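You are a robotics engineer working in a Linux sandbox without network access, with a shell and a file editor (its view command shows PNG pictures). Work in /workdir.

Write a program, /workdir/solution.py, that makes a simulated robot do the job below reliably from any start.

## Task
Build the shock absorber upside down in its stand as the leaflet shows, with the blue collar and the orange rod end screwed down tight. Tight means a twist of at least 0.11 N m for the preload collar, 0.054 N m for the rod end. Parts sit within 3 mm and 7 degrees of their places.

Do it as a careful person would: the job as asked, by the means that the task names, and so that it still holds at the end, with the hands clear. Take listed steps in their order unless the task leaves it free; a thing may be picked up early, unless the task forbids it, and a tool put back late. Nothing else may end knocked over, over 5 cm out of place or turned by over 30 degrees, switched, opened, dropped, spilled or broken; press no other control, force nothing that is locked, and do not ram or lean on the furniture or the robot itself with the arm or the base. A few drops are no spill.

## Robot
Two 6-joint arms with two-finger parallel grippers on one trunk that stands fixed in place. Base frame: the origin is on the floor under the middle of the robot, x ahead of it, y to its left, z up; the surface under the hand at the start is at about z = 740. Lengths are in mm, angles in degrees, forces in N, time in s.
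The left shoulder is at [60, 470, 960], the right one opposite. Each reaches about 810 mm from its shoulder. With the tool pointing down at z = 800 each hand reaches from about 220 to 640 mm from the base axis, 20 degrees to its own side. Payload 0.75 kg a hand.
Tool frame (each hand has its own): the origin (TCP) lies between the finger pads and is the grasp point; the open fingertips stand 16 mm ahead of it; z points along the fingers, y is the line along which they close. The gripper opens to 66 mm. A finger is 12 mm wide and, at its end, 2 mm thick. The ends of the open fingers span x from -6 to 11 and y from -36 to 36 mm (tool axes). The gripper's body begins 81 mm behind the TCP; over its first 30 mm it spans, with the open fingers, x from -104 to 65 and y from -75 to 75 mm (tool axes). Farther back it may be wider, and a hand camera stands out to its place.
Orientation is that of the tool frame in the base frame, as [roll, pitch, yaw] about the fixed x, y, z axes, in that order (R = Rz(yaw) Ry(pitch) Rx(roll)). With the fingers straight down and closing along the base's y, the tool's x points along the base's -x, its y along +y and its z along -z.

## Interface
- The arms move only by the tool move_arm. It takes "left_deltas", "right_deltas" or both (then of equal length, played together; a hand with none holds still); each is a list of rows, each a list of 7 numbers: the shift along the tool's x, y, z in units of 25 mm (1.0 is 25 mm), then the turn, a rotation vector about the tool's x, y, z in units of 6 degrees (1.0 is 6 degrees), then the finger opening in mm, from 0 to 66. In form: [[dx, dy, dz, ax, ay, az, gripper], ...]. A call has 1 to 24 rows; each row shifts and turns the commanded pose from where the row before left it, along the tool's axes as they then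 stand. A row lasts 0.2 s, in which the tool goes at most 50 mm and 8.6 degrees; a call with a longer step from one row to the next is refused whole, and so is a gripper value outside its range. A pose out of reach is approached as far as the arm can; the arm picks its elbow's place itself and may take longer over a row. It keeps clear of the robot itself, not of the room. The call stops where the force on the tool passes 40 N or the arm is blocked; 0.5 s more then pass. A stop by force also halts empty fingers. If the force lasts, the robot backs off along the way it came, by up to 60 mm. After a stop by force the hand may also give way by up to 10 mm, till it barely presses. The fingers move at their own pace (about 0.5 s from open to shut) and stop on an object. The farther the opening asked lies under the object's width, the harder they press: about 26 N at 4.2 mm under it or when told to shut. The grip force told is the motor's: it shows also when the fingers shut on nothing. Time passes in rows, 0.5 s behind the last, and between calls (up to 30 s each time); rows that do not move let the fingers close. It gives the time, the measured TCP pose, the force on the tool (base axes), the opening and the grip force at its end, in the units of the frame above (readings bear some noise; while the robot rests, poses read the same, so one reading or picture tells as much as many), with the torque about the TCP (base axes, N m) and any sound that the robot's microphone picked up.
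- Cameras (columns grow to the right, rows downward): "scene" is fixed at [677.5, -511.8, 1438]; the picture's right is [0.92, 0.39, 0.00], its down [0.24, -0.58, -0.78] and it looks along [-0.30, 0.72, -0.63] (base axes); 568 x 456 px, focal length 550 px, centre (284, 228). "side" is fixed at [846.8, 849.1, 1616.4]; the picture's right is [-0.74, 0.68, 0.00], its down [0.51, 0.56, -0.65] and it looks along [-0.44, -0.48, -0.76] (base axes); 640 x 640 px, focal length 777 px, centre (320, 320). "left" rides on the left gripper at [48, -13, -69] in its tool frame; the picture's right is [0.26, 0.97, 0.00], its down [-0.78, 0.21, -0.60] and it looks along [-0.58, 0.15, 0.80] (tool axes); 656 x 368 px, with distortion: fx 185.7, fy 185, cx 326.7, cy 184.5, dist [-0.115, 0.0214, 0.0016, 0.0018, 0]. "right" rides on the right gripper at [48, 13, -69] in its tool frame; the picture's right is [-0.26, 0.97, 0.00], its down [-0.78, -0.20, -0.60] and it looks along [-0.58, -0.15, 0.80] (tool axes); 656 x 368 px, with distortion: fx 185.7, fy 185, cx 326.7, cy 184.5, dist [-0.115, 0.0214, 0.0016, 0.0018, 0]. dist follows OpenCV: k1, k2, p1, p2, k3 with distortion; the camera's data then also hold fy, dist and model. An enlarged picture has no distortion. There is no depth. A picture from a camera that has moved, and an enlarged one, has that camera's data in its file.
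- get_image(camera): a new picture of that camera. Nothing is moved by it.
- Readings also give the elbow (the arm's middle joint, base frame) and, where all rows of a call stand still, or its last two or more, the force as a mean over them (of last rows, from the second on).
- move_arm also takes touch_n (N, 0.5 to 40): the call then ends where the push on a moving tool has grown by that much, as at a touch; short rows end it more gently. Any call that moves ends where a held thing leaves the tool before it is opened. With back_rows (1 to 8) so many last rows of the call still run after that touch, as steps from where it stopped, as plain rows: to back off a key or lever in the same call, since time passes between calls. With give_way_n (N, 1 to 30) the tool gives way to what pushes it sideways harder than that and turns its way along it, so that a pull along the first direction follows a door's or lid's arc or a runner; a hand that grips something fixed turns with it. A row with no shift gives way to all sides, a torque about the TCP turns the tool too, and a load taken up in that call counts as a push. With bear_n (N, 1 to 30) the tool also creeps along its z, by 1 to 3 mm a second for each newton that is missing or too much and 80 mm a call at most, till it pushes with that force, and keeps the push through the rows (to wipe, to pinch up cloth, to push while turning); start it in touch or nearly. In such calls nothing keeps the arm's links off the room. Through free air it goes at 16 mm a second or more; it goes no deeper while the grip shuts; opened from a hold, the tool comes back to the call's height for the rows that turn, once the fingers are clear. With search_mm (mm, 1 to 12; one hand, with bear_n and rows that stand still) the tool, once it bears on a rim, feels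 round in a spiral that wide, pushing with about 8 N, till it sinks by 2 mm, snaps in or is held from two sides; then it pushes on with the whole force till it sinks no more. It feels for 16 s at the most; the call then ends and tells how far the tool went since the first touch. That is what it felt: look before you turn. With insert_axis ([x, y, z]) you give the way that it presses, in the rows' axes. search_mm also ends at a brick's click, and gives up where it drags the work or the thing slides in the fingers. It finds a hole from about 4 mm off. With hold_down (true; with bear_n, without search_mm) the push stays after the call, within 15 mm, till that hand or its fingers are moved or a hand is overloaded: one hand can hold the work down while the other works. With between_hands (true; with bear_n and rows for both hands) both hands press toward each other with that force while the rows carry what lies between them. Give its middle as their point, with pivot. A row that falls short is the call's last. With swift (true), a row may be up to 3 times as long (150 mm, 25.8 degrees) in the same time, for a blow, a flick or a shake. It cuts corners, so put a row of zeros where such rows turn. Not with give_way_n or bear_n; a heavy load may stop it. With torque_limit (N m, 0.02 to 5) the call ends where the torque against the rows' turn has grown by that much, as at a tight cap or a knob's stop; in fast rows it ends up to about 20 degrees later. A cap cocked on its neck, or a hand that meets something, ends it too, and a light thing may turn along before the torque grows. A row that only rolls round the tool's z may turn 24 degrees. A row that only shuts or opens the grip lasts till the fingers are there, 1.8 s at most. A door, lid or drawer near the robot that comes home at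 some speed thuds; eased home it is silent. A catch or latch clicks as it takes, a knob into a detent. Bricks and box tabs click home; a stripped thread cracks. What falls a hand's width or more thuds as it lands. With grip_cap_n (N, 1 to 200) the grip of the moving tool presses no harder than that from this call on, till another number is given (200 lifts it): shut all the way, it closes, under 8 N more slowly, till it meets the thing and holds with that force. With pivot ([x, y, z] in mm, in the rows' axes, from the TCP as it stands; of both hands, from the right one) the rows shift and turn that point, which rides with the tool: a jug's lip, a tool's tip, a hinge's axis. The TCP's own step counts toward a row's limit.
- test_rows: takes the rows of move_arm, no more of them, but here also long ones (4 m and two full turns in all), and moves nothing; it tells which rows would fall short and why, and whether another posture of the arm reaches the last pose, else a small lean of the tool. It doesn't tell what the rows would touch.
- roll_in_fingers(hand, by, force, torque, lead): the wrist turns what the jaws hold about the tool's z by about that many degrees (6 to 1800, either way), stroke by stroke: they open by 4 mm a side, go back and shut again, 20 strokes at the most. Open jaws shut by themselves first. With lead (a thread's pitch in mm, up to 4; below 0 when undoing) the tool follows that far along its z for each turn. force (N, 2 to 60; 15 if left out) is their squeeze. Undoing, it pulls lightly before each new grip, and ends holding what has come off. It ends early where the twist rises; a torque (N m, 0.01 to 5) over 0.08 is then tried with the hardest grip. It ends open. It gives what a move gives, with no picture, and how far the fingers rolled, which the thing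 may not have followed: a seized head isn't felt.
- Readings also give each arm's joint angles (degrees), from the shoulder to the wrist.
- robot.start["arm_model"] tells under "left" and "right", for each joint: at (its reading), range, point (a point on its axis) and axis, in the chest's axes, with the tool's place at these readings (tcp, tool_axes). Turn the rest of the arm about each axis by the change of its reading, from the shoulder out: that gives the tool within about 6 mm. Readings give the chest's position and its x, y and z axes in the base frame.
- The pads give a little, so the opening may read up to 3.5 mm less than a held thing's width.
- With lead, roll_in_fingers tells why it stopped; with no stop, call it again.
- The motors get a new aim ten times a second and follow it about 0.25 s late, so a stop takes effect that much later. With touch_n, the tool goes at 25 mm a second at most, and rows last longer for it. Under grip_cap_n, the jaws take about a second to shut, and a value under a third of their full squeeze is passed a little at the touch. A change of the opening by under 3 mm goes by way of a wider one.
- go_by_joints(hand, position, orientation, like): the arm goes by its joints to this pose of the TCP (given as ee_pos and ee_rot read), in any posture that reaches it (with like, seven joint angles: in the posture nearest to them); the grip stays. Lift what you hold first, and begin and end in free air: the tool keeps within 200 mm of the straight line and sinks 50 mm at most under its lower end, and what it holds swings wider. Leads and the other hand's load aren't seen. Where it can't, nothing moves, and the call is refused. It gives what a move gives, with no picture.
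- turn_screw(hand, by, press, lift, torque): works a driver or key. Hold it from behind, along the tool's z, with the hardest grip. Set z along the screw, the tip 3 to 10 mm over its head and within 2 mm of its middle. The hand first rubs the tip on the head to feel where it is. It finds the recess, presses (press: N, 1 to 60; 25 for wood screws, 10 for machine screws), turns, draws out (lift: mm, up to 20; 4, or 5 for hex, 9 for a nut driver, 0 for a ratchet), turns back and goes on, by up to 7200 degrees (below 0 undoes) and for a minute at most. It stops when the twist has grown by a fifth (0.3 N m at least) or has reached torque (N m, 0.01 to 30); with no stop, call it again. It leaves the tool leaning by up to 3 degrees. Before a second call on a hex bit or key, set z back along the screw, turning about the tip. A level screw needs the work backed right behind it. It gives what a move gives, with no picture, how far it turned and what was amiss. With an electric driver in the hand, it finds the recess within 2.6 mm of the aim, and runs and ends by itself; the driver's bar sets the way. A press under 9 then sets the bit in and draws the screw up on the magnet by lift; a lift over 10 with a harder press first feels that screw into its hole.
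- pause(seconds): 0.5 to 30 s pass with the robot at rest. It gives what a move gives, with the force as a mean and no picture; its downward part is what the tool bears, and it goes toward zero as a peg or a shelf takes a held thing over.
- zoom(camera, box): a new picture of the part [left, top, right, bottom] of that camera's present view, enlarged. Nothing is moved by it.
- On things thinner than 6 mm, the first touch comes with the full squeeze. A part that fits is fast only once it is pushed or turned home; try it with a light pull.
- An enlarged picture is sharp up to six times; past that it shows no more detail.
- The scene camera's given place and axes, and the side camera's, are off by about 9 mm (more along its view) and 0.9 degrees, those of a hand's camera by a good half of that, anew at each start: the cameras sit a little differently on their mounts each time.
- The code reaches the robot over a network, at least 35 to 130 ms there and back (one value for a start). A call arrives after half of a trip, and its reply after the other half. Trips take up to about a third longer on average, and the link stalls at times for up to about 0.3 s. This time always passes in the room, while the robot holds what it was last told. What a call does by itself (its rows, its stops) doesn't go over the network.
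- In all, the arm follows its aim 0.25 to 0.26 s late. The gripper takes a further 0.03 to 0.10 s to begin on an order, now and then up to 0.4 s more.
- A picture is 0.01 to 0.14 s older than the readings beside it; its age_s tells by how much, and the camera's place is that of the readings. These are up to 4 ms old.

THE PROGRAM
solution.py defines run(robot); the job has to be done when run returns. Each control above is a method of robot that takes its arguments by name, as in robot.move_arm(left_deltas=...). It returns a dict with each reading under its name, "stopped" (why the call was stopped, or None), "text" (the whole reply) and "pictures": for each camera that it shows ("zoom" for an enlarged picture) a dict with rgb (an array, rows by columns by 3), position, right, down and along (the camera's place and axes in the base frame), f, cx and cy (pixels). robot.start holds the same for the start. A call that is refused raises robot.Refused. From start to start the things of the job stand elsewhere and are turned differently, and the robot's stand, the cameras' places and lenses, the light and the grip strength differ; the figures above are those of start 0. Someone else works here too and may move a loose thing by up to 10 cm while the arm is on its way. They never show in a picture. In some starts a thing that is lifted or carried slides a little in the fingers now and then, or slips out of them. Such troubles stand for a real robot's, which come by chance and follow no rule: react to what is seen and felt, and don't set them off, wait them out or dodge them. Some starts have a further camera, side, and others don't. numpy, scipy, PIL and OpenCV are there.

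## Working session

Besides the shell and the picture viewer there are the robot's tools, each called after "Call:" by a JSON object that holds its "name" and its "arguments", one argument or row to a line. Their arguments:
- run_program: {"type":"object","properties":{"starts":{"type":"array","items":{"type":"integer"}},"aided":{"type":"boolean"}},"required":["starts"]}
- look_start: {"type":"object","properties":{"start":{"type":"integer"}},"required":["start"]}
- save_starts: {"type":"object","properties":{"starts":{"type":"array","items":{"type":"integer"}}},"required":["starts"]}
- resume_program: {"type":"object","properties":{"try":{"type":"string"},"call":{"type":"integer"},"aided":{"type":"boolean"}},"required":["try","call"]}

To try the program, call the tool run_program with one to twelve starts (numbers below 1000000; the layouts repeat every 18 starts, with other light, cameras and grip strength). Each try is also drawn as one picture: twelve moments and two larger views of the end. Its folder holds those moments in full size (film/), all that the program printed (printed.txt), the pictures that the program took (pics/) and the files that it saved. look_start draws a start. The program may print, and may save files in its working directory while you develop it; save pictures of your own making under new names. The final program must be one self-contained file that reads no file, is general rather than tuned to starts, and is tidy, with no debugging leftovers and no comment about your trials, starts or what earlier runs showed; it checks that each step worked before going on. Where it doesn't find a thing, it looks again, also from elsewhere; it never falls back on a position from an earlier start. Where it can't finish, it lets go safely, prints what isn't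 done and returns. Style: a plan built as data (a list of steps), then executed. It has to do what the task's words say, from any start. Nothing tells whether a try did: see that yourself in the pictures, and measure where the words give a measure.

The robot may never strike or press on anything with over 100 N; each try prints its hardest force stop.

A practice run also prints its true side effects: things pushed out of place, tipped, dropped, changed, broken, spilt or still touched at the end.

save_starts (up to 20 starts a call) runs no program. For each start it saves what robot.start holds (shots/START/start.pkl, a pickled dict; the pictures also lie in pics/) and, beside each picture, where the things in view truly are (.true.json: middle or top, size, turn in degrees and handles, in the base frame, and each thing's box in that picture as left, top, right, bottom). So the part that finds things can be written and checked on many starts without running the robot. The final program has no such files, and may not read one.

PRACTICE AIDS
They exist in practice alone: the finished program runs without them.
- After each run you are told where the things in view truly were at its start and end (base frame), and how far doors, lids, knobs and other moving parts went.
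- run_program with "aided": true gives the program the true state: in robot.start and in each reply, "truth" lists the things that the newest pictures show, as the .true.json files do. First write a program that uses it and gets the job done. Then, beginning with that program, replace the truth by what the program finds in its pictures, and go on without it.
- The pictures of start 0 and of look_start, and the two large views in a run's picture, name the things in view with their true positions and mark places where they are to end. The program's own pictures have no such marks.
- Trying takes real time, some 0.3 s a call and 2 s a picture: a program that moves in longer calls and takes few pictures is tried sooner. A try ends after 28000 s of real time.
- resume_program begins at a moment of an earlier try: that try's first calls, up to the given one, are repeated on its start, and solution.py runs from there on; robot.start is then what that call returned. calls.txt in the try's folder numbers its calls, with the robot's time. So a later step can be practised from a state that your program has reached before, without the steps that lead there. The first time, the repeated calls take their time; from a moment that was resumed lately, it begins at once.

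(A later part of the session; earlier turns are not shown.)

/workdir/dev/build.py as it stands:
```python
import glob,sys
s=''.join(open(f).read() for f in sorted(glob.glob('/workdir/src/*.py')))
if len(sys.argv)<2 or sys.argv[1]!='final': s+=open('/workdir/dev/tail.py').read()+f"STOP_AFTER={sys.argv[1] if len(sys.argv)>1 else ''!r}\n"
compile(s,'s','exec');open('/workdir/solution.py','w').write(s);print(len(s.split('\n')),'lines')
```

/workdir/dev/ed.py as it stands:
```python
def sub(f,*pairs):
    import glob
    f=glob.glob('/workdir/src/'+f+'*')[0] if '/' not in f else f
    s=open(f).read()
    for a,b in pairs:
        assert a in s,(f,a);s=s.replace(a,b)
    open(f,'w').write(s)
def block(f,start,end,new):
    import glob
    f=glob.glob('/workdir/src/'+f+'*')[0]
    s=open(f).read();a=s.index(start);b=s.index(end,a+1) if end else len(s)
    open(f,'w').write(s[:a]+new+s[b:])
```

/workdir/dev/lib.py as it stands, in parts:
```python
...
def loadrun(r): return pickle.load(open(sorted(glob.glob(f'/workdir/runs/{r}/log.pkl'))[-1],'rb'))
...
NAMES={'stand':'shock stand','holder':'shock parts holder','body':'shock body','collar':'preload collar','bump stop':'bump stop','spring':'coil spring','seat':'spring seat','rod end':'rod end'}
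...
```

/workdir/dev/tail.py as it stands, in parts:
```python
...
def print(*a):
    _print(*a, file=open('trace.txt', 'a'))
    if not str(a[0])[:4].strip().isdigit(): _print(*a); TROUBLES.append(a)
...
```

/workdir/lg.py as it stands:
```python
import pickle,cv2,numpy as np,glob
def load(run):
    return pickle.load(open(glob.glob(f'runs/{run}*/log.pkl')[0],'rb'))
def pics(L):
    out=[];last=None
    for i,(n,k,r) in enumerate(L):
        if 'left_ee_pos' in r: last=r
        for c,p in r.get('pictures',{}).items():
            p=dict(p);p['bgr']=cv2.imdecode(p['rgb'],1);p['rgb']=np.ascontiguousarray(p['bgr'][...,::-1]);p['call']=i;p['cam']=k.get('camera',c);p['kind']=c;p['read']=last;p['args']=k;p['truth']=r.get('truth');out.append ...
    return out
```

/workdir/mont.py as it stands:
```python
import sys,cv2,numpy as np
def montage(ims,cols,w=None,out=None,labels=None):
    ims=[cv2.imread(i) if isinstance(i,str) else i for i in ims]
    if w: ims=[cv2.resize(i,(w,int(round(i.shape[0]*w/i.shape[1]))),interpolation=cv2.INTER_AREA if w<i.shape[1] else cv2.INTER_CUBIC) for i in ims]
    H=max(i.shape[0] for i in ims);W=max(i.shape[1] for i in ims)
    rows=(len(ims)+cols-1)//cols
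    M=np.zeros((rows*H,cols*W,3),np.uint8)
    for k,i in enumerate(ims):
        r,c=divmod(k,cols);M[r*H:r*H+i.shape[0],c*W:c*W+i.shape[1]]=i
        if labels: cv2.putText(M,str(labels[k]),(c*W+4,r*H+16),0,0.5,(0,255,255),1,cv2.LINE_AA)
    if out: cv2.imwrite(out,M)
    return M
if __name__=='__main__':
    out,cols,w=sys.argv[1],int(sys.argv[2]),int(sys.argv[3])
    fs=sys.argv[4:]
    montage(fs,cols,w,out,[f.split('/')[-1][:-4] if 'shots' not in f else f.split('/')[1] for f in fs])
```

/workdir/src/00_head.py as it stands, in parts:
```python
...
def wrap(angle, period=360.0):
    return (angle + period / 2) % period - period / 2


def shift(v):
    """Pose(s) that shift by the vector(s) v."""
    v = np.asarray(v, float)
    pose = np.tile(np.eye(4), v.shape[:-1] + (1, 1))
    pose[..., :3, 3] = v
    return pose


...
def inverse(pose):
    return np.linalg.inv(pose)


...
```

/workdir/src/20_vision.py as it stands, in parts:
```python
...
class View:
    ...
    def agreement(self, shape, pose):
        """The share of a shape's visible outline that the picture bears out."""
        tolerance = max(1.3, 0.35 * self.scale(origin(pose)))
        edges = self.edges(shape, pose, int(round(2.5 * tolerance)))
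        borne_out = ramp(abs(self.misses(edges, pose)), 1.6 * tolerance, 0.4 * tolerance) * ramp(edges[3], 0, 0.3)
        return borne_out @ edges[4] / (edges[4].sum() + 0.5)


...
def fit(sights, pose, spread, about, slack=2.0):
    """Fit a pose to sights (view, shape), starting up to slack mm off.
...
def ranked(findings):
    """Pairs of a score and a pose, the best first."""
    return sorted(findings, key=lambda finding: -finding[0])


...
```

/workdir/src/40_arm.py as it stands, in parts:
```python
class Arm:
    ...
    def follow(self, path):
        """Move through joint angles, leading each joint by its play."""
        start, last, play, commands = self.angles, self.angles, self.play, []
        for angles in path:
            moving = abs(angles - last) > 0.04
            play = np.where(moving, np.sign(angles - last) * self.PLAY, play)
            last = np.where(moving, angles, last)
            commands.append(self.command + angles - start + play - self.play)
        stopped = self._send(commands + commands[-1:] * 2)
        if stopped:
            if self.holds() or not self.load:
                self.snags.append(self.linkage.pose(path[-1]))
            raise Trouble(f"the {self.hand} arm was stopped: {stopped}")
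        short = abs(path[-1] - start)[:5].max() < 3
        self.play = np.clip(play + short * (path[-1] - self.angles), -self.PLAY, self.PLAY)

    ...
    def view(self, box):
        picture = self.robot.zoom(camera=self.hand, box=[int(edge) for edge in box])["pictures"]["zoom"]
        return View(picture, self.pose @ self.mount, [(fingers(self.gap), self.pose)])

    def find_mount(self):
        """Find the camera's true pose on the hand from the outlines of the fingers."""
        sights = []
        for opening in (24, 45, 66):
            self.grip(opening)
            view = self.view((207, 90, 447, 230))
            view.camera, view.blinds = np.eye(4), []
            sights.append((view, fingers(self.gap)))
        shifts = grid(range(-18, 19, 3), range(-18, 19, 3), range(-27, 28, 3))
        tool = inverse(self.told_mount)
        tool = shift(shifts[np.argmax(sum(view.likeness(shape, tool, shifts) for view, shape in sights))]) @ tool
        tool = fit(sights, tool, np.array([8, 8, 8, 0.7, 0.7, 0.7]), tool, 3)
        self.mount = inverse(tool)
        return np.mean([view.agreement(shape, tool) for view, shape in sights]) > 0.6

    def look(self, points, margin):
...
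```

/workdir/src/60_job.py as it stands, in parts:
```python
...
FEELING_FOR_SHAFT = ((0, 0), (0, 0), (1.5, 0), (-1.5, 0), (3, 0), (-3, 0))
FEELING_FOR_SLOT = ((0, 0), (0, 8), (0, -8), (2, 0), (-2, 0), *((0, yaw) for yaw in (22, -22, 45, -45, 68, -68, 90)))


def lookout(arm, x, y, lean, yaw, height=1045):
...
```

View /workdir/v/a.jpg

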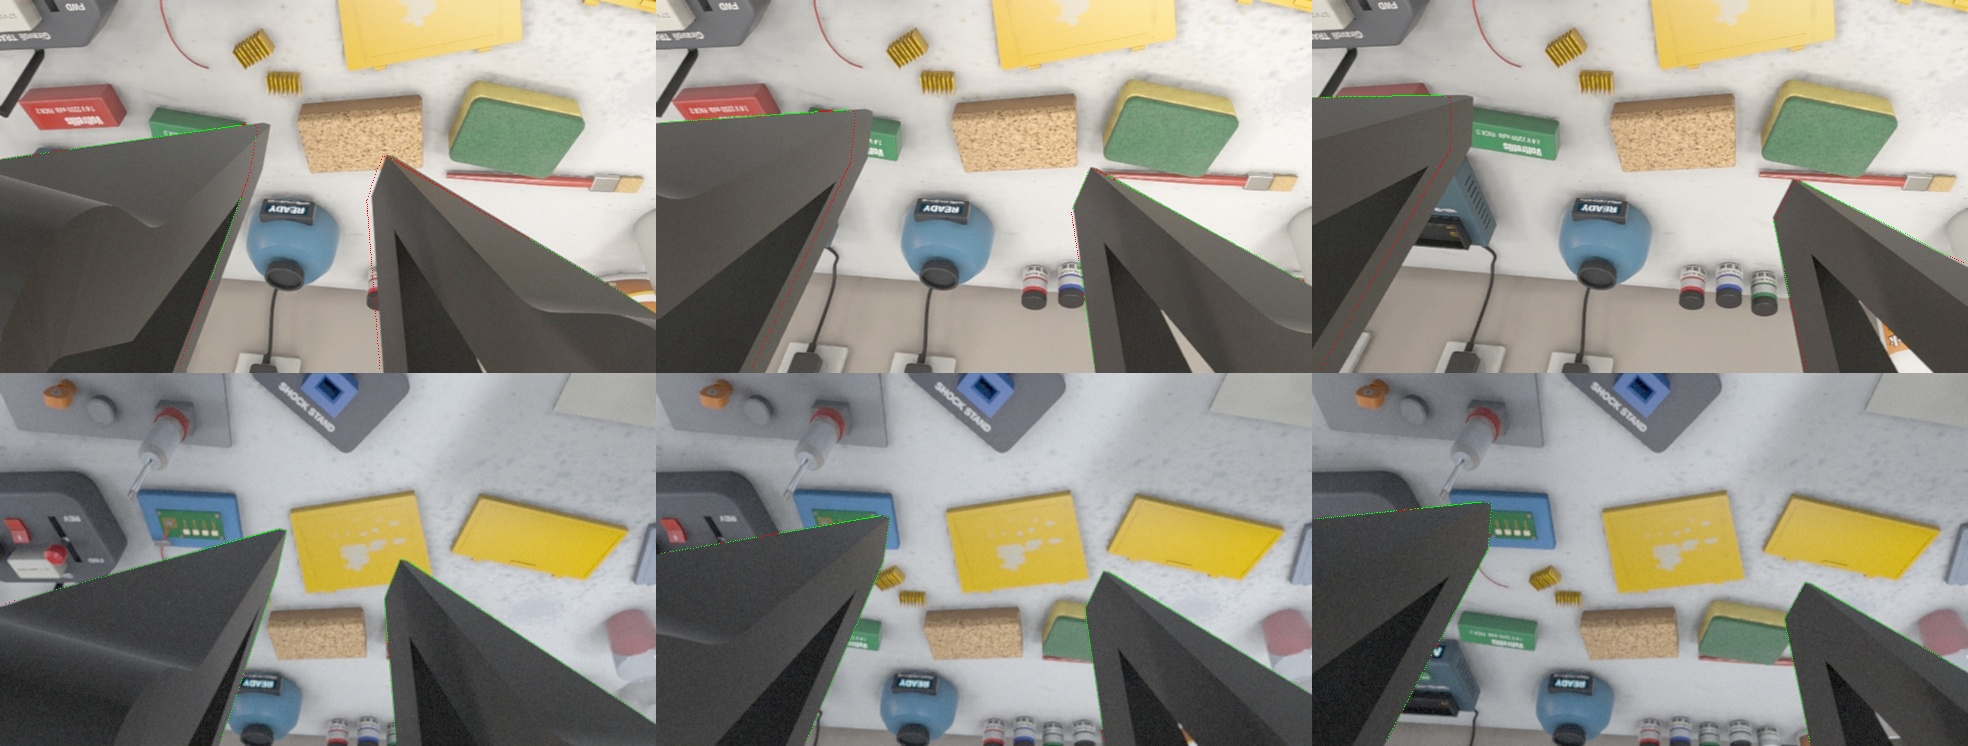

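```bash
cd /workdir/dev; export OMP_NUM_THREADS=1 OPENBLAS_NUM_THREADS=1; python - <<'E'
from ed import *
sub('40',('''        tool = inverse(self.told_mount)
        tool = shift(shifts[np.argmax(sum(view.likeness(shape, tool, shifts) for view, shape in sights))]) @ tool
        tool = fit(sights, tool, np.array([8, 8, 8, 0.7, 0.7, 0.7]), tool, 3)
        self.mount = inverse(tool)
        return np.mean([view.agreement(shape, tool) for view, shape in sights]) > 0.6
''','''        told = inverse(self.told_mount)
        likeness = sum(view.likeness(shape, told, shifts) for view, shape in sights)
        tools = [fit(sights, guess, np.array([8, 8, 8, 0.7, 0.7, 0.7]), guess, 3)
                 for guess in shift(shifts[np.argsort(-likeness)[:8]]) @ told]
        sure, tool = ranked((np.mean([view.agreement(shape, tool) for view, shape in sights]), tool)
                            for tool in tools)[0]
        self.mount = inverse(tool)
        return sure > 0.75
'''),
('''        start, last, play, commands = self.angles, self.angles, self.play, []
''','''        path = np.clip(path, self.linkage.low + self.offsets + 1, self.linkage.high + self.offsets - 1)
        start, last, play, commands = self.angles, self.angles, self.play, []
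'''))
sub('60',('''FEELING_FOR_SLOT = ((0, 0), (0, 8), (0, -8), (2, 0), (-2, 0), *((0, yaw) for yaw in (22, -22, 45, -45, 68, -68, 90)))
''','''FEELING_FOR_SLOT = ((0, 0), (0, 8), (0, -8), (2, 0), (-2, 0),
                    *((0, side * yaw) for yaw in range(19, 90, 13) for side in (1, -1)))
'''))
E
sed -i 's/^FAKE = {1:.*/FAKE = {}/' tail.py; python build.py; python mock.py "[0,1,13]" 2>&1 | tail; cp -r ../src ../snap/src030
```

```text
1986 lines
0 ok calls 326 rows 2072 cpu 47 detours []
1 ok calls 364 rows 2668 cpu 58 detours []
13 ok calls 349 rows 2524 cpu 65 detours [115]
```

```bash
cd /workdir/dev; export OMP_NUM_THREADS=1 OPENBLAS_NUM_THREADS=1; cat > touch.py <<'E'
from lib import *
mine=set(NAMES.values())-{'shock parts holder'}
for b in sys.argv[1:]:
  for d in sorted(glob.glob(f'/workdir/runs/{b}_start*')):
    r=d.split('/')[-1];L=loadrun(r);last={};ch={}
    for c,l in enumerate(L):
        for t in l[2].get('truth',[]):
            n=t['name']
            if n in mine: continue
            s=np.r_[t['centre'],t.get('yaw') or 0,[v*5 for k,v in t.items() if k in('value','slid','turned','at','now') and np.isscalar(v)]]
            if n in last and len(s)==len(last[n]) and abs(wrap(s-last[n])).max()>1.01: ch.setdefault(n,[]).append((c,(s-last[n]).round(1).tolist()));last[n]=s
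            last.setdefault(n,s)
    if ch: print(r,{n:v[:4] for n,v in ch.items()})
E
python - <<'E'
from lib import *
L=loadrun('029_start96');p=None
for c,l in enumerate(L):
    for t in l[2].get('truth',[]):
        if t['name']=='throttle lever':
            t={k:v for k,v in t.items() if k not in('box','boxes','camera')}
            if str(t)!=p: print(c,t);p=str(t)
E
python touch.py 025 027 028 029 | cut -c1-300
```

```text
0 {'name': 'throttle lever', 'centre': [590.0, -21.0, 796.0], 'moves': 'slides', 'axis': [1.0, 0.07, 0.0], 'now': -0.0, 'shut_open': [-22.0, 22.0]}
680 {'name': 'throttle lever', 'centre': [593.0, -22.0, 796.0], 'moves': 'slides', 'axis': [1.0, 0.05, 0.0], 'now': 0.2, 'shut_open': [-22.0, 22.0]}
025_start72 {'print support scrap': [(100, [32.0, 21.0, -2.0, -30.0]), (101, [-32.0, -21.0, 2.0, 30.0]), (152, [32.0, 21.0, -2.0, -30.0]), (153, [-32.0, -21.0, 2.0, 30.0])]}
025_start73 {'print support scrap': [(100, [32.0, 21.0, -2.0, -30.0]), (101, [-32.0, -21.0, 2.0, 30.0]), (101, [32.0, 21.0, -2.0, -30.0]), (102, [-32.0, -21.0, 2.0, 30.0])]}
025_start74 {'print support scrap': [(87, [32.0, 21.0, -2.0, -30.0]), (88, [-32.0, -21.0, 2.0, 30.0]), (88, [32.0, 21.0, -2.0, -30.0]), (89, [-32.0, -21.0, 2.0, 30.0])], 'shock parts holder': [(150, [-3.0, 0.0, 0.0, 0.0])], 'leaflet': [(312, [0.0, 3.0, 0.0, 0.0])]}
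025_start75 {'print support scrap': [(81, [32.0, 21.0, -2.0, -30.0]), (82, [-32.0, -21.0, 2.0, 30.0]), (82, [32.0, 21.0, -2.0, -30.0]), (83, [-32.0, -21.0, 2.0, 30.0])], 'shock parts holder': [(94, [1.0, -2.0, 0.0, -1.0])]}
025_start76 {'print support scrap': [(84, [32.0, 21.0, -2.0, -30.0]), (85, [-32.0, -21.0, 2.0, 30.0]), (85, [32.0, 21.0, -2.0, -30.0]), (86, [-32.0, -21.0, 2.0, 30.0])]}
025_start77 {'print support scrap': [(107, [32.0, 22.0, -2.0, -30.0]), (108, [-32.0, -22.0, 2.0, 30.0]), (108, [32.0, 22.0, -2.0, -30.0]), (109, [-32.0, -22.0, 2.0, 30.0])], 'shock parts holder': [(146, [0.0, 2.0, 0.0, 1.0])]}
025_start80 {'print support scrap': [(102, [32.0, 22.0, -2.0, -30.0]), (103, [-32.0, -22.0, 2.0, 30.0]), (103, [32.0, 22.0, -2.0, -30.0]), (104, [-32.0, -22.0, 2.0, 30.0])]}
025_start81 {'print support scrap': [(82, [32.0, 22.0, -2.0, -30.0]), (83, [-32.0, -22.0, 2.0, 30.0]), (83, [32.0, 22.0, -2.0, -30.0]), (84, [-32.0, -22.0, 2.0, 30.0])], 'shock parts holder': [(100, [0.0, 2.0, 0.0, 1.0]), (322, [-5.0, 0.0, 0.0, 0.0])]}
025_start83 {'print support scrap': [(120, [32.0, 22.0, -2.0, -30.0]), (121, [-32.0, -22.0, 2.0, 30.0]), (121, [32.0, 22.0, -2.0, -30.0]), (122, [-32.0, -22.0, 2.0, 30.0])]}
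025_start85 {'print support scrap': [(83, [32.0, 22.0, -2.0, -30.0]), (84, [-32.0, -22.0, 2.0, 30.0]), (84, [32.0, 22.0, -2.0, -30.0]), (85, [-32.0, -22.0, 2.0, 30.0])]}
025_start86 {'print support scrap': [(81, [32.0, 22.0, -2.0, -30.0]), (82, [-32.0, -22.0, 2.0, 30.0]), (82, [32.0, 22.0, -2.0, -30.0]), (83, [-32.0, -22.0, 2.0, 30.0])]}
025_start89 {'print support scrap': [(7, [32.0, 22.0, -2.0, -30.0]), (8, [-32.0, -22.0, 2.0, 30.0]), (8, [32.0, 22.0, -2.0, -30.0]), (9, [-32.0, -22.0, 2.0, 30.0])]}
027_start104 {'print support scrap': [(81, [32.0, 21.0, -2.0, -30.0]), (82, [-32.0, -21.0, 2.0, 30.0]), (82, [32.0, 21.0, -2.0, -30.0]), (83, [-32.0, -21.0, 2.0, 30.0])]}
027_start73 {'print support scrap': [(101, [32.0, 21.0, -2.0, -30.0]), (102, [-32.0, -21.0, 2.0, 30.0]), (102, [32.0, 21.0, -2.0, -30.0]), (103, [-32.0, -21.0, 2.0, 30.0])]}
027_start78 {'shock parts holder': [(102, [-2.0, -1.0, 0.0, 0.0])], 'print support scrap': [(106, [32.0, 22.0, -2.0, -30.0]), (107, [-32.0, -22.0, 2.0, 30.0]), (107, [32.0, 22.0, -2.0, -30.0]), (108, [-32.0, -22.0, 2.0, 30.0])]}
027_start79 {'shock parts holder': [(109, [-1.0, 3.0, 0.0, 1.0])], 'print support scrap': [(113, [32.0, 21.0, -2.0, -30.0]), (114, [-32.0, -21.0, 2.0, 30.0]), (114, [32.0, 21.0, -2.0, -30.0]), (115, [-32.0, -21.0, 2.0, 30.0])], 'lamp board jig': [(358, [2.0, -2.0, 0.0, 1.0])], 'lamp lead': [(358, [2
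027_start81 {'print support scrap': [(106, [32.0, 22.0, -2.0, -30.0]), (107, [-32.0, -22.0, 2.0, 30.0]), (107, [32.0, 22.0, -2.0, -30.0]), (108, [-32.0, -22.0, 2.0, 30.0])], 'shock parts holder': [(380, [2.0, 0.0, 0.0, 0.0])]}
027_start82 {'print support scrap': [(104, [32.0, 22.0, -2.0, -30.0]), (105, [-32.0, -22.0, 2.0, 30.0]), (105, [32.0, 22.0, -2.0, -30.0]), (106, [-32.0, -22.0, 2.0, 30.0])]}
027_start84 {'print support scrap': [(109, [32.0, 22.0, -2.0, -30.0]), (110, [-32.0, -22.0, 2.0, 30.0]), (110, [32.0, 22.0, -2.0, -30.0]), (111, [-32.0, -22.0, 2.0, 30.0])]}
027_start85 {'print support scrap': [(83, [32.0, 22.0, -2.0, -30.0]), (84, [-32.0, -22.0, 2.0, 30.0]), (84, [32.0, 22.0, -2.0, -30.0]), (85, [-32.0, -22.0, 2.0, 30.0])], 'shock parts holder': [(123, [3.0, 2.0, 0.0, -1.0])]}
027_start87 {'shock parts holder': [(106, [2.0, 2.0, 0.0, 0.0]), (107, [-2.0, -3.0, 0.0, 0.0])], 'print support scrap': [(111, [32.0, 21.0, -2.0, -30.0]), (112, [-32.0, -21.0, 2.0, 30.0]), (112, [32.0, 21.0, -2.0, -30.0]), (113, [-32.0, -21.0, 2.0, 30.0])]}
027_start88 {'print support scrap': [(112, [32.0, 22.0, -2.0, -30.0]), (113, [-32.0, -22.0, 2.0, 30.0]), (113, [32.0, 22.0, -2.0, -30.0]), (114, [-32.0, -22.0, 2.0, 30.0])]}
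027_start89 {'print support scrap': [(7, [32.0, 22.0, -2.0, -30.0]), (8, [-32.0, -22.0, 2.0, 30.0]), (8, [32.0, 22.0, -2.0, -30.0]), (9, [-32.0, -22.0, 2.0, 30.0])]}
027_start90 {'shock parts holder': [(105, [1.0, -2.0, 0.0, -1.0]), (153, [19.0, -19.0, 0.0, 1.0])], 'print support scrap': [(109, [32.0, 21.0, -2.0, -30.0]), (110, [-32.0, -21.0, 2.0, 30.0]), (110, [32.0, 21.0, -2.0, -30.0]), (111, [-32.0, -21.0, 2.0, 30.0])]}
028_start108 {'print support scrap': [(101, [32.0, 22.0, -2.0, -30.0]), (102, [-32.0, -22.0, 2.0, 30.0]), (293, [32.0, 22.0, -2.0, -30.0]), (294, [-32.0, -22.0, 2.0, 30.0])]}
028_start110 {'print support scrap': [(86, [32.0, 22.0, -2.0, -30.0]), (87, [-32.0, -22.0, 2.0, 30.0]), (87, [32.0, 22.0, -2.0, -30.0]), (88, [-32.0, -22.0, 2.0, 30.0])]}
028_start111 {'print support scrap': [(81, [32.0, 22.0, -2.0, -30.0]), (82, [-32.0, -22.0, 2.0, 30.0]), (82, [32.0, 22.0, -2.0, -30.0]), (83, [-32.0, -22.0, 2.0, 30.0])], 'shock parts holder': [(97, [1.0, -2.0, 0.0, -1.0]), (99, [-1.0, 2.0, 0.0, 1.0])]}
028_start112 {'print support scrap': [(84, [32.0, 22.0, -2.0, -30.0]), (85, [-32.0, -22.0, 2.0, 30.0]), (85, [32.0, 22.0, -2.0, -30.0]), (86, [-32.0, -22.0, 2.0, 30.0])]}
028_start113 {'print support scrap': [(110, [32.0, 21.0, -2.0, -30.0]), (111, [-32.0, -21.0, 2.0, 30.0]), (111, [32.0, 21.0, -2.0, -30.0]), (112, [-32.0, -21.0, 2.0, 30.0])]}
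028_start114 {'shock parts holder': [(99, [-2.0, 1.0, 0.0, 0.0])], 'print support scrap': [(105, [32.0, 22.0, -2.0, -30.0]), (106, [-32.0, -22.0, 2.0, 30.0]), (106, [32.0, 22.0, -2.0, -30.0]), (107, [-32.0, -22.0, 2.0, 30.0])]}
028_start116 {'print support scrap': [(100, [32.0, 21.0, -2.0, -30.0]), (101, [-32.0, -21.0, 2.0, 30.0]), (101, [32.0, 21.0, -2.0, -30.0]), (102, [-32.0, -21.0, 2.0, 30.0])]}
028_start118 {'print support scrap': [(104, [32.0, 22.0, -2.0, -30.0]), (105, [-32.0, -22.0, 2.0, 30.0]), (105, [32.0, 22.0, -2.0, -30.0]), (106, [-32.0, -22.0, 2.0, 30.0])]}
028_start119 {'print support scrap': [(109, [32.0, 21.0, -2.0, -30.0]), (110, [-32.0, -21.0, 2.0, 30.0]), (110, [32.0, 21.0, -2.0, -30.0]), (111, [-32.0, -21.0, 2.0, 30.0])]}
028_start121 {'print support scrap': [(84, [32.0, 21.0, -2.0, -30.0]), (85, [-32.0, -21.0, 2.0, 30.0]), (85, [32.0, 21.0, -2.0, -30.0]), (86, [-32.0, -21.0, 2.0, 30.0])]}
028_start122 {'print support scrap': [(80, [32.0, 21.0, -2.0, -30.0]), (81, [-32.0, -21.0, 2.0, 30.0]), (81, [32.0, 21.0, -2.0, -30.0]), (82, [-32.0, -21.0, 2.0, 30.0])], 'shock parts holder': [(136, [-2.0, -2.0, 0.0, 1.0])]}
028_start123 {'print support scrap': [(133, [32.0, 22.0, -2.0, -30.0]), (134, [-32.0, -22.0, 2.0, 30.0]), (134, [32.0, 22.0, -2.0, -30.0]), (135, [-32.0, -22.0, 2.0, 30.0])]}
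029_start105 {'print support scrap': [(106, [32.0, 21.0, -2.0, -30.0]), (107, [-32.0, -21.0, 2.0, 30.0]), (107, [32.0, 21.0, -2.0, -30.0]), (108, [-32.0, -21.0, 2.0, 30.0])]}
029_start106 {'print support scrap': [(102, [32.0, 22.0, -2.0, -30.0]), (103, [-32.0, -22.0, 2.0, 30.0]), (103, [32.0, 22.0, -2.0, -30.0]), (104, [-32.0, -22.0, 2.0, 30.0])]}
029_start107 {'print support scrap': [(6, [32.0, 21.0, -2.0, -30.0]), (7, [-32.0, -21.0, 2.0, 30.0]), (9, [32.0, 21.0, -2.0, -30.0]), (10, [-32.0, -21.0, 2.0, 30.0])]}
029_start108 {'print support scrap': [(99, [32.0, 22.0, -2.0, -30.0]), (100, [-32.0, -22.0, 2.0, 30.0]), (250, [32.0, 22.0, -2.0, -30.0]), (251, [-32.0, -22.0, 2.0, 30.0])]}
029_start109 {'print support scrap': [(84, [32.0, 22.0, -2.0, -30.0]), (85, [-32.0, -22.0, 2.0, 30.0]), (85, [32.0, 22.0, -2.0, -30.0]), (86, [-32.0, -22.0, 2.0, 30.0])], 'shock parts holder': [(105, [-1.0, -2.0, 0.0, 0.0]), (172, [2.0, -7.0, 0.0, -3.0])], 'lamp board jig': [(153, [1.0, 2.0, 0.0, -1
029_start110 {'print support scrap': [(86, [32.0, 22.0, -2.0, -30.0]), (87, [-32.0, -22.0, 2.0, 30.0]), (87, [32.0, 22.0, -2.0, -30.0]), (88, [-32.0, -22.0, 2.0, 30.0])], 'shock parts holder': [(97, [1.0, -2.0, 0.0, -1.0])]}
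029_start111 {'print support scrap': [(82, [32.0, 22.0, -2.0, -30.0]), (83, [-32.0, -22.0, 2.0, 30.0]), (83, [32.0, 22.0, -2.0, -30.0]), (84, [-32.0, -22.0, 2.0, 30.0])]}
029_start115 {'print support scrap': [(108, [32.0, 22.0, -2.0, -30.0]), (109, [-32.0, -22.0, 2.0, 30.0]), (109, [32.0, 22.0, -2.0, -30.0]), (110, [-32.0, -22.0, 2.0, 30.0])], 'shock parts holder': [(363, [3.0, 2.0, 0.0, 0.0]), (366, [-2.0, 0.0, 0.0, -1.0]), (498, [-2.0, -2.0, 0.0, 0.0])]}
029_start117 {'shock parts holder': [(98, [2.0, 0.0, 0.0, 0.0]), (413, [-6.0, -1.0, 0.0, 0.0]), (415, [-2.0, 1.0, 0.0, 0.0])], 'print support scrap': [(106, [32.0, 21.0, -2.0, -30.0]), (107, [-32.0, -21.0, 2.0, 30.0]), (107, [32.0, 21.0, -2.0, -30.0]), (108, [-32.0, -21.0, 2.0, 30.0])]}
029_start120 {'print support scrap': [(84, [32.0, 21.0, -2.0, -30.0]), (85, [-32.0, -21.0, 2.0, 30.0]), (85, [32.0, 21.0, -2.0, -30.0]), (86, [-32.0, -21.0, 2.0, 30.0])]}
029_start122 {'print support scrap': [(80, [32.0, 21.0, -2.0, -30.0]), (81, [-32.0, -21.0, 2.0, 30.0]), (81, [32.0, 21.0, -2.0, -30.0]), (82, [-32.0, -21.0, 2.0, 30.0])]}
029_start96 {'print support scrap': [(105, [32.0, 22.0, -2.0, -30.0]), (106, [-32.0, -22.0, 2.0, 30.0]), (106, [32.0, 22.0, -2.0, -30.0]), (107, [-32.0, -22.0, 2.0, 30.0])], 'shock parts holder': [(400, [3.0, 0.0, 0.0, -3.0])], 'transmitter power switch': [(680, [2.0, 0.0, 0.0, 0.0, 0.0])], 'throttl
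```

```bash
cd /workdir/dev; sed -i "s/^mine=.*/mine=set(NAMES.values())-{'shock parts holder'}|{'print support scrap'}/" touch.py; sed -i 's/max()>1.01/max()>(3.01 if "holder" in n else 1.01)/' touch.py; cat sum.py
```

```text
from lib import *
import re
for d in sorted(glob.glob(f'/workdir/runs/{sys.argv[1]}_start*'),key=lambda d:int(d.split('start')[1])):
    s=int(d.split('start')[1]);tr=open(d+'/trace.txt').read().split('\n');L=pickle.load(open(d+'/log.pkl','rb'))
    print(f"== {s} L{s%18} real {L[-1][2]['real']-L[0][2]['real']:.0f} grip {max(l[2].get('left_grasp_force',0) for l in L):.0f}",[l for l in tr if 'STEP' in l][-1].split()[-1],[l[12:] for l in tr if 'offsets' in l])
    last='0'
    for l in tr:
        if l[:4].strip().isdigit():
            last=l[:4]
            if '!!' in l: print('  ',l[:170])
        elif l and 'is built' not in l: print('  ',last,'TROUBLE',l[:100])
    if 'truth' in L[0][2]:
        for n in ('preload collar','rod end'):
            i=[k for k,l in enumerate(tr) if 'leave '+n in l]
            if i:
                j=[l for l in tr[i[-1]:] if 'wind True' in l]
                if j: print('   ',n,'short by',wrap(float(j[0].split('rel ')[1].split()[0])-float(tr[i[-1]].split('rel ')[1].split()[0])),' '.join(j[0].split()[-9:]))
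        T={}
        for i,(n,k,r) in enumerate(L):
            for t in [t for t in r.get('truth',[]) if t['name'] in NAMES.values()]:
                o=T.get(t['name']);T[t['name']]=(i,t)
                if o and 'left_ee_pos' in r and norm(np.array(t['centre'])-o[1]['centre'])>12:
                    near=min(norm(np.array(t['centre'])-r[h+'_ee_pos'])+1000*(r[h+'_grasp_force']<5) for h in ('left','right'))
                    if near>70: print('    MOVED',t['name'],o[0],o[1]['centre'],'->',i,t['centre'],t.get('tilt'))
```

Call:
{"name": "run_program", "arguments": {
  "starts": [124,125,126,127,128,129,130,131,132,133,134,137],
  "aided": true
}}

```text
start 124: the program ran to its end; ended at 1160 s after 730 calls; force stops 0; side effects: none; picture: runs/030_start124/film.png
truly, at the start (base frame, mm): shock stand middle [381.0, 127.0, 755.0], turned 166.0 degrees; shock body middle [471.0, 0.0, 804.0], turned -86.0 degrees; bump stop middle [362.0, -57.0, 745.0], turned -129.0 degrees; coil spring middle [494.0, -101.0, 778.0], turned 42.0 degrees; spring seat middle [475.0, -198.0, 746.0], turned 152.0 degrees; preload collar middle [491.0, -285.0, 744.0], turned 36.0 degrees; rod end middle [335.0, -170.0, 753.0], turned -102.0 degrees; transmitter power switch middle [578.0, -158.0, 780.0], turned to -12.0 degrees (shut -12.0, open 12.0); steering wheel middle [596.0, -205.0, 789.0], turned to -0.0 degrees (shut -35.0, open 35.0); shock parts holder middle [443.0, -52.0, 751.0], turned -86.0 degrees; throttle lever middle [590.0, -121.0, 796.0], slid to -0.0 (shut -22.0, open 22.0); transmitter battery middle [613.0, -155.0, 786.0], turned -86.0 degrees; radio transmitter middle [607.0, -164.0, 788.0], turned -86.0 degrees; iron cord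 middle [534.0, -375.0, 748.0]; soldering station switch middle [444.0, -454.0, 762.0], turned to -12.0 degrees (shut -12.0, open 12.0); soldering iron middle [652.0, -315.0, 788.0], turned -90.0 degrees
truly, at the end (base frame, mm): shock stand middle [381.0, 127.0, 755.0], turned 164.0 degrees; shock body middle [381.0, 127.0, 813.0], turned -19.0 degrees; bump stop middle [381.0, 128.0, 832.0], turned -137.0 degrees; coil spring middle [381.0, 127.0, 821.0], turned 61.0 degrees; spring seat middle [381.0, 127.0, 855.0], turned 162.0 degrees; preload collar middle [381.0, 127.0, 785.0], turned -18.0 degrees; rod end middle [381.0, 127.0, 875.0], turned -2.0 degrees; leaflet middle [386.0, 475.0, 873.0], turned -92.0 degrees; right tow shackle middle [428.0, -560.0, 827.0], turned to 0.0 degrees (shut 0.0, open 100.0); temperature dial middle [462.0, -502.0, 816.0], turned to 0.0 degrees (shut 0.0, open 240.0); soldering station switch middle [444.0, -454.0, 762.0], turned to -12.0 degrees (shut -12.0, open 12.0); sandpaper sheet middle [383.0, -496.0, 741.0], its own corners [[406.0, -444.0, 740.0], [327.0, -486.0, 740.0], [360.0, -548.0, 740.0], [439.0, -506.0, 740.0]], 100% lying open; tie rod middle [388.0, -623.0, 806.0], slid to 0.0 (shut -8.0, open 8.0); soldering station middle [567.0, -500.0, 794.0], turned -90.0 degrees; left front truck wheel middle [304.0, -656.0, 793.0], turned to 0.0 degrees (shut 0.0, open 360.0); iron cord middle [534.0, -375.0, 748.0]
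truly, parts that move: transmitter power switch turns from -12 (shut) to 12 (open) degrees: -12 at the start, -12 to -12 on the way, -12 at the end; steering wheel turns from -35 (shut) to 35 (open) degrees: -0 at the start, -0 to -0 on the way, -0 at the end; throttle lever slides from -22 (shut) to 22 (open) mm: -0 at the start, -0 to -0 on the way, -0 at the end; soldering station switch turns from -12 (shut) to 12 (open) degrees: -12 at the start, -12 to -12 on the way, -12 at the end; left tow shackle turns from 0 (shut) to 100 (open) degrees: 0 at the start, 0 to 0 on the way, 0 at the end; temperature dial turns from 0 (shut) to 240 (open) degrees: 0 at the start, 0 to 0 on the way, 0 at the end; right tow shackle turns from 0 (shut) to 100 (open) degrees: 0 at the start, 0 to 0 on the way, 0 at the end; tie rod slides from -8 (shut) to 8 (open) mm: 0 at the start, 0 to 0 on the way, 0 at the end
The shock absorber is built.

start 125: the program ran to its end; ended at 979 s after 682 calls; force stops 0; side effects: none; picture: runs/030_start125/film.png
truly, at the start (base frame, mm): shock stand middle [346.0, 226.0, 755.0], turned -167.0 degrees; shock body middle [366.0, -10.0, 804.0], turned -83.0 degrees; bump stop middle [239.0, 42.0, 745.0], turned 61.0 degrees; coil spring middle [270.0, -205.0, 772.0], turned -144.0 degrees; spring seat middle [323.0, 75.0, 746.0], turned 89.0 degrees; preload collar middle [232.0, -50.0, 744.0], turned -9.0 degrees; rod end middle [398.0, 93.0, 753.0], turned -134.0 degrees; shock parts holder middle [341.0, -64.0, 751.0], turned -83.0 degrees; leaflet middle [286.0, 510.0, 873.0], turned -91.0 degrees; spare tailgate middle [493.0, 314.0, 745.0], turned -101.0 degrees; lamp board jig middle [485.0, -10.0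, 749.0], turned -90.0 degrees; throttle lever middle [490.0, -121.0, 796.0], slid to -0.0 (shut -22.0, open 22.0); transmitter power switch middle [478.0, -158.0, 780.0], turned to -12.0 degrees (shut -12.0, open 12.0); roof hatch middle [493.0, 463.0, 744.0], turned -73.0 degrees; spare hood middle [511.0, 151.0, 744.0], turned -77.0 degrees; transmitter battery middle [513.0, -155.0, 786.0], turned -86.0 degrees
truly, at the end (base frame, mm): shock stand middle [371.0, 202.0, 755.0], turned -173.0 degrees; shock body middle [371.0, 202.0, 813.0], turned 4.0 degrees; bump stop middle [371.0, 202.0, 832.0], turned 42.0 degrees; coil spring middle [370.0, 202.0, 821.0], turned -8.0 degrees; spring seat middle [371.0, 202.0, 855.0], turned 120.0 degrees; preload collar middle [371.0, 202.0, 785.0], turned 136.0 degrees; rod end middle [371.0, 202.0, 875.0], turned -24.0 degrees; leaflet middle [286.0, 510.0, 873.0], turned -91.0 degrees; temperature dial middle [362.0, -502.0, 816.0], turned to 0.0 degrees (shut 0.0, open 240.0); left tow shackle middle [272.0, -560.0, 827.0], turned to 0.0 degrees (shut 0.0, open 100.0); right tow shackle middle [328.0, -560.0, 827.0], turned to 0.0 degrees (shut 0.0, open 100.0); soldering station switch middle [344.0, -454.0, 762.0], turned to -12.0 degrees (shut -12.0, open 12.0); soldering station middle [467.0, -499.0, 794.0], turned -90.0 degrees; sandpaper sheet middle [283.0, -496.0, 741.0], its own corners [[306.0, -444.0, 740.0], [227.0, -486.0, 740.0], [260.0, -548.0, 740.0], [339.0, -506.0, 740.0]], 100% lying open; tie rod middle [288.0, -623.0, 806.0], slid to 0.0 (shut -8.0, open 8.0); iron cord middle [434.0, -375.0, 748.0]
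truly, parts that move: throttle lever slides from -22 (shut) to 22 (open) mm: -0 at the start, -0 to -0 on the way, -0 at the end; transmitter power switch turns from -12 (shut) to 12 (open) degrees: -12 at the start, -12 to -12 on the way, -12 at the end; steering wheel turns from -35 (shut) to 35 (open) degrees: -0 at the start, -0 to -0 on the way, -0 at the end; temperature dial turns from 0 (shut) to 240 (open) degrees: 0 at the start, 0 to 0 on the way, 0 at the end; right tow shackle turns from 0 (shut) to 100 (open) degrees: 0 at the start, 0 to 0 on the way, 0 at the end; soldering station switch turns from -12 (shut) to 12 (open) degrees: -12 at the start, -12 to -12 on the way, -12 at the end; left tow shackle turns from 0 (shut) to 100 (open) degrees: 0 at the start, 0 to 0 on the way, 0 at the end; tie rod slides from -8 (shut) to 8 (open) mm: 0 at the start, 0 to 0 on the way, 0 at the end
The shock absorber is built.

start 126: the program ran to its end; ended at 1070 s after 742 calls; force stops 0; side effects: none; picture: runs/030_start126/film.png
truly, at the start (base frame, mm): shock stand middle [352.0, 237.0, 755.0], turned 163.0 degrees; shock body middle [413.0, 45.0, 804.0], turned -90.0 degrees; bump stop middle [320.0, -178.0, 745.0], turned -29.0 degrees; coil spring middle [398.0, 115.0, 772.0], turned -135.0 degrees; spring seat middle [316.0, 12.0, 749.0], turned -116.0 degrees; preload collar middle [299.0, 150.0, 744.0], turned 94.0 degrees; rod end middle [458.0, -77.0, 753.0], turned 86.0 degrees; shock parts holder middle [381.0, -5.0, 751.0], turned -90.0 degrees; throttle lever middle [540.0, -71.0, 796.0], slid to -0.0 (shut -22.0, open 22.0); transmitter power switch middle [528.0, -108.0, 780.0], turned to -12.0 degrees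 (shut -12.0, open 12.0); steering wheel middle [546.0, -155.0, 789.0], turned to -0.0 degrees (shut -35.0, open 35.0); transmitter battery middle [563.0, -105.0, 786.0], turned -86.0 degrees; radio transmitter middle [557.0, -114.0, 788.0], turned -86.0 degrees; lamp board jig middle [535.0, 40.0, 749.0], turned -90.0 degrees; spare hood middle [561.0, 201.0, 744.0], turned -77.0 degrees; soldering iron middle [602.0, -265.0, 788.0], turned -90.0 degrees
truly, at the end (base frame, mm): shock stand middle [353.0, 241.0, 755.0], turned 154.0 degrees; shock body middle [353.0, 241.0, 813.0], turned -30.0 degrees; bump stop middle [353.0, 241.0, 832.0], turned -39.0 degrees; coil spring middle [353.0, 241.0, 821.0], turned -124.0 degrees; spring seat middle [353.0, 241.0, 855.0], turned -177.0 degrees; preload collar middle [353.0, 241.0, 785.0], turned 105.0 degrees; rod end middle [353.0, 241.0, 875.0], turned -179.0 degrees; left tow shackle middle [322.0, -510.0, 827.0], turned to 0.0 degrees (shut 0.0, open 100.0); right tow shackle middle [378.0, -510.0, 827.0], turned to 0.0 degrees (shut 0.0, open 100.0); temperature dial middle [412.0, -452.0, 816.0], turned to 0.0 degrees (shut 0.0, open 240.0); soldering station switch middle [394.0, -404.0, 762.0], turned to -12.0 degrees (shut -12.0, open 12.0); tie rod middle [338.0, -573.0, 806.0], slid to 0.0 (shut -8.0, open 8.0); leaflet middle [343.0, 601.0, 873.0], turned -89.0 degrees; soldering station middle [517.0, -449.0, 794.0], turned -90.0 degrees; sandpaper sheet middle [333.0, -446.0, 741.0], its own corners [[356.0, -394.0, 740.0], [277.0, -436.0, 740.0], [310.0, -498.0, 740.0], [389.0, -456.0, 740.0]], 100% lying open; left steering knuckle middle [280.0, -603.0, 795.0], turned to 0.0 degrees (shut -14.0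, open 14.0)
truly, parts that move: throttle lever slides from -22 (shut) to 22 (open) mm: -0 at the start, -0 to -0 on the way, -0 at the end; transmitter power switch turns from -12 (shut) to 12 (open) degrees: -12 at the start, -12 to -12 on the way, -12 at the end; steering wheel turns from -35 (shut) to 35 (open) degrees: -0 at the start, -0 to -0 on the way, -0 at the end; temperature dial turns from 0 (shut) to 240 (open) degrees: 0 at the start, 0 to 0 on the way, 0 at the end; soldering station switch turns from -12 (shut) to 12 (open) degrees: -12 at the start, -12 to -12 on the way, -12 at the end; right tow shackle turns from 0 (shut) to 100 (open) degrees: 0 at the start, 0 to 0 on the way, 0 at the end; left tow shackle turns from 0 (shut) to 100 (open) degrees: 0 at the start, 0 to 0 on the way, 0 at the end; tie rod slides from -8 (shut) to 8 (open) mm: 0 at the start, 0 to 0 on the way, 0 at the end
The shock absorber is built.

start 127: the program ran to its end; ended at 1151 s after 748 calls; force stops 0; side effects: none; picture: runs/030_start127/film.png
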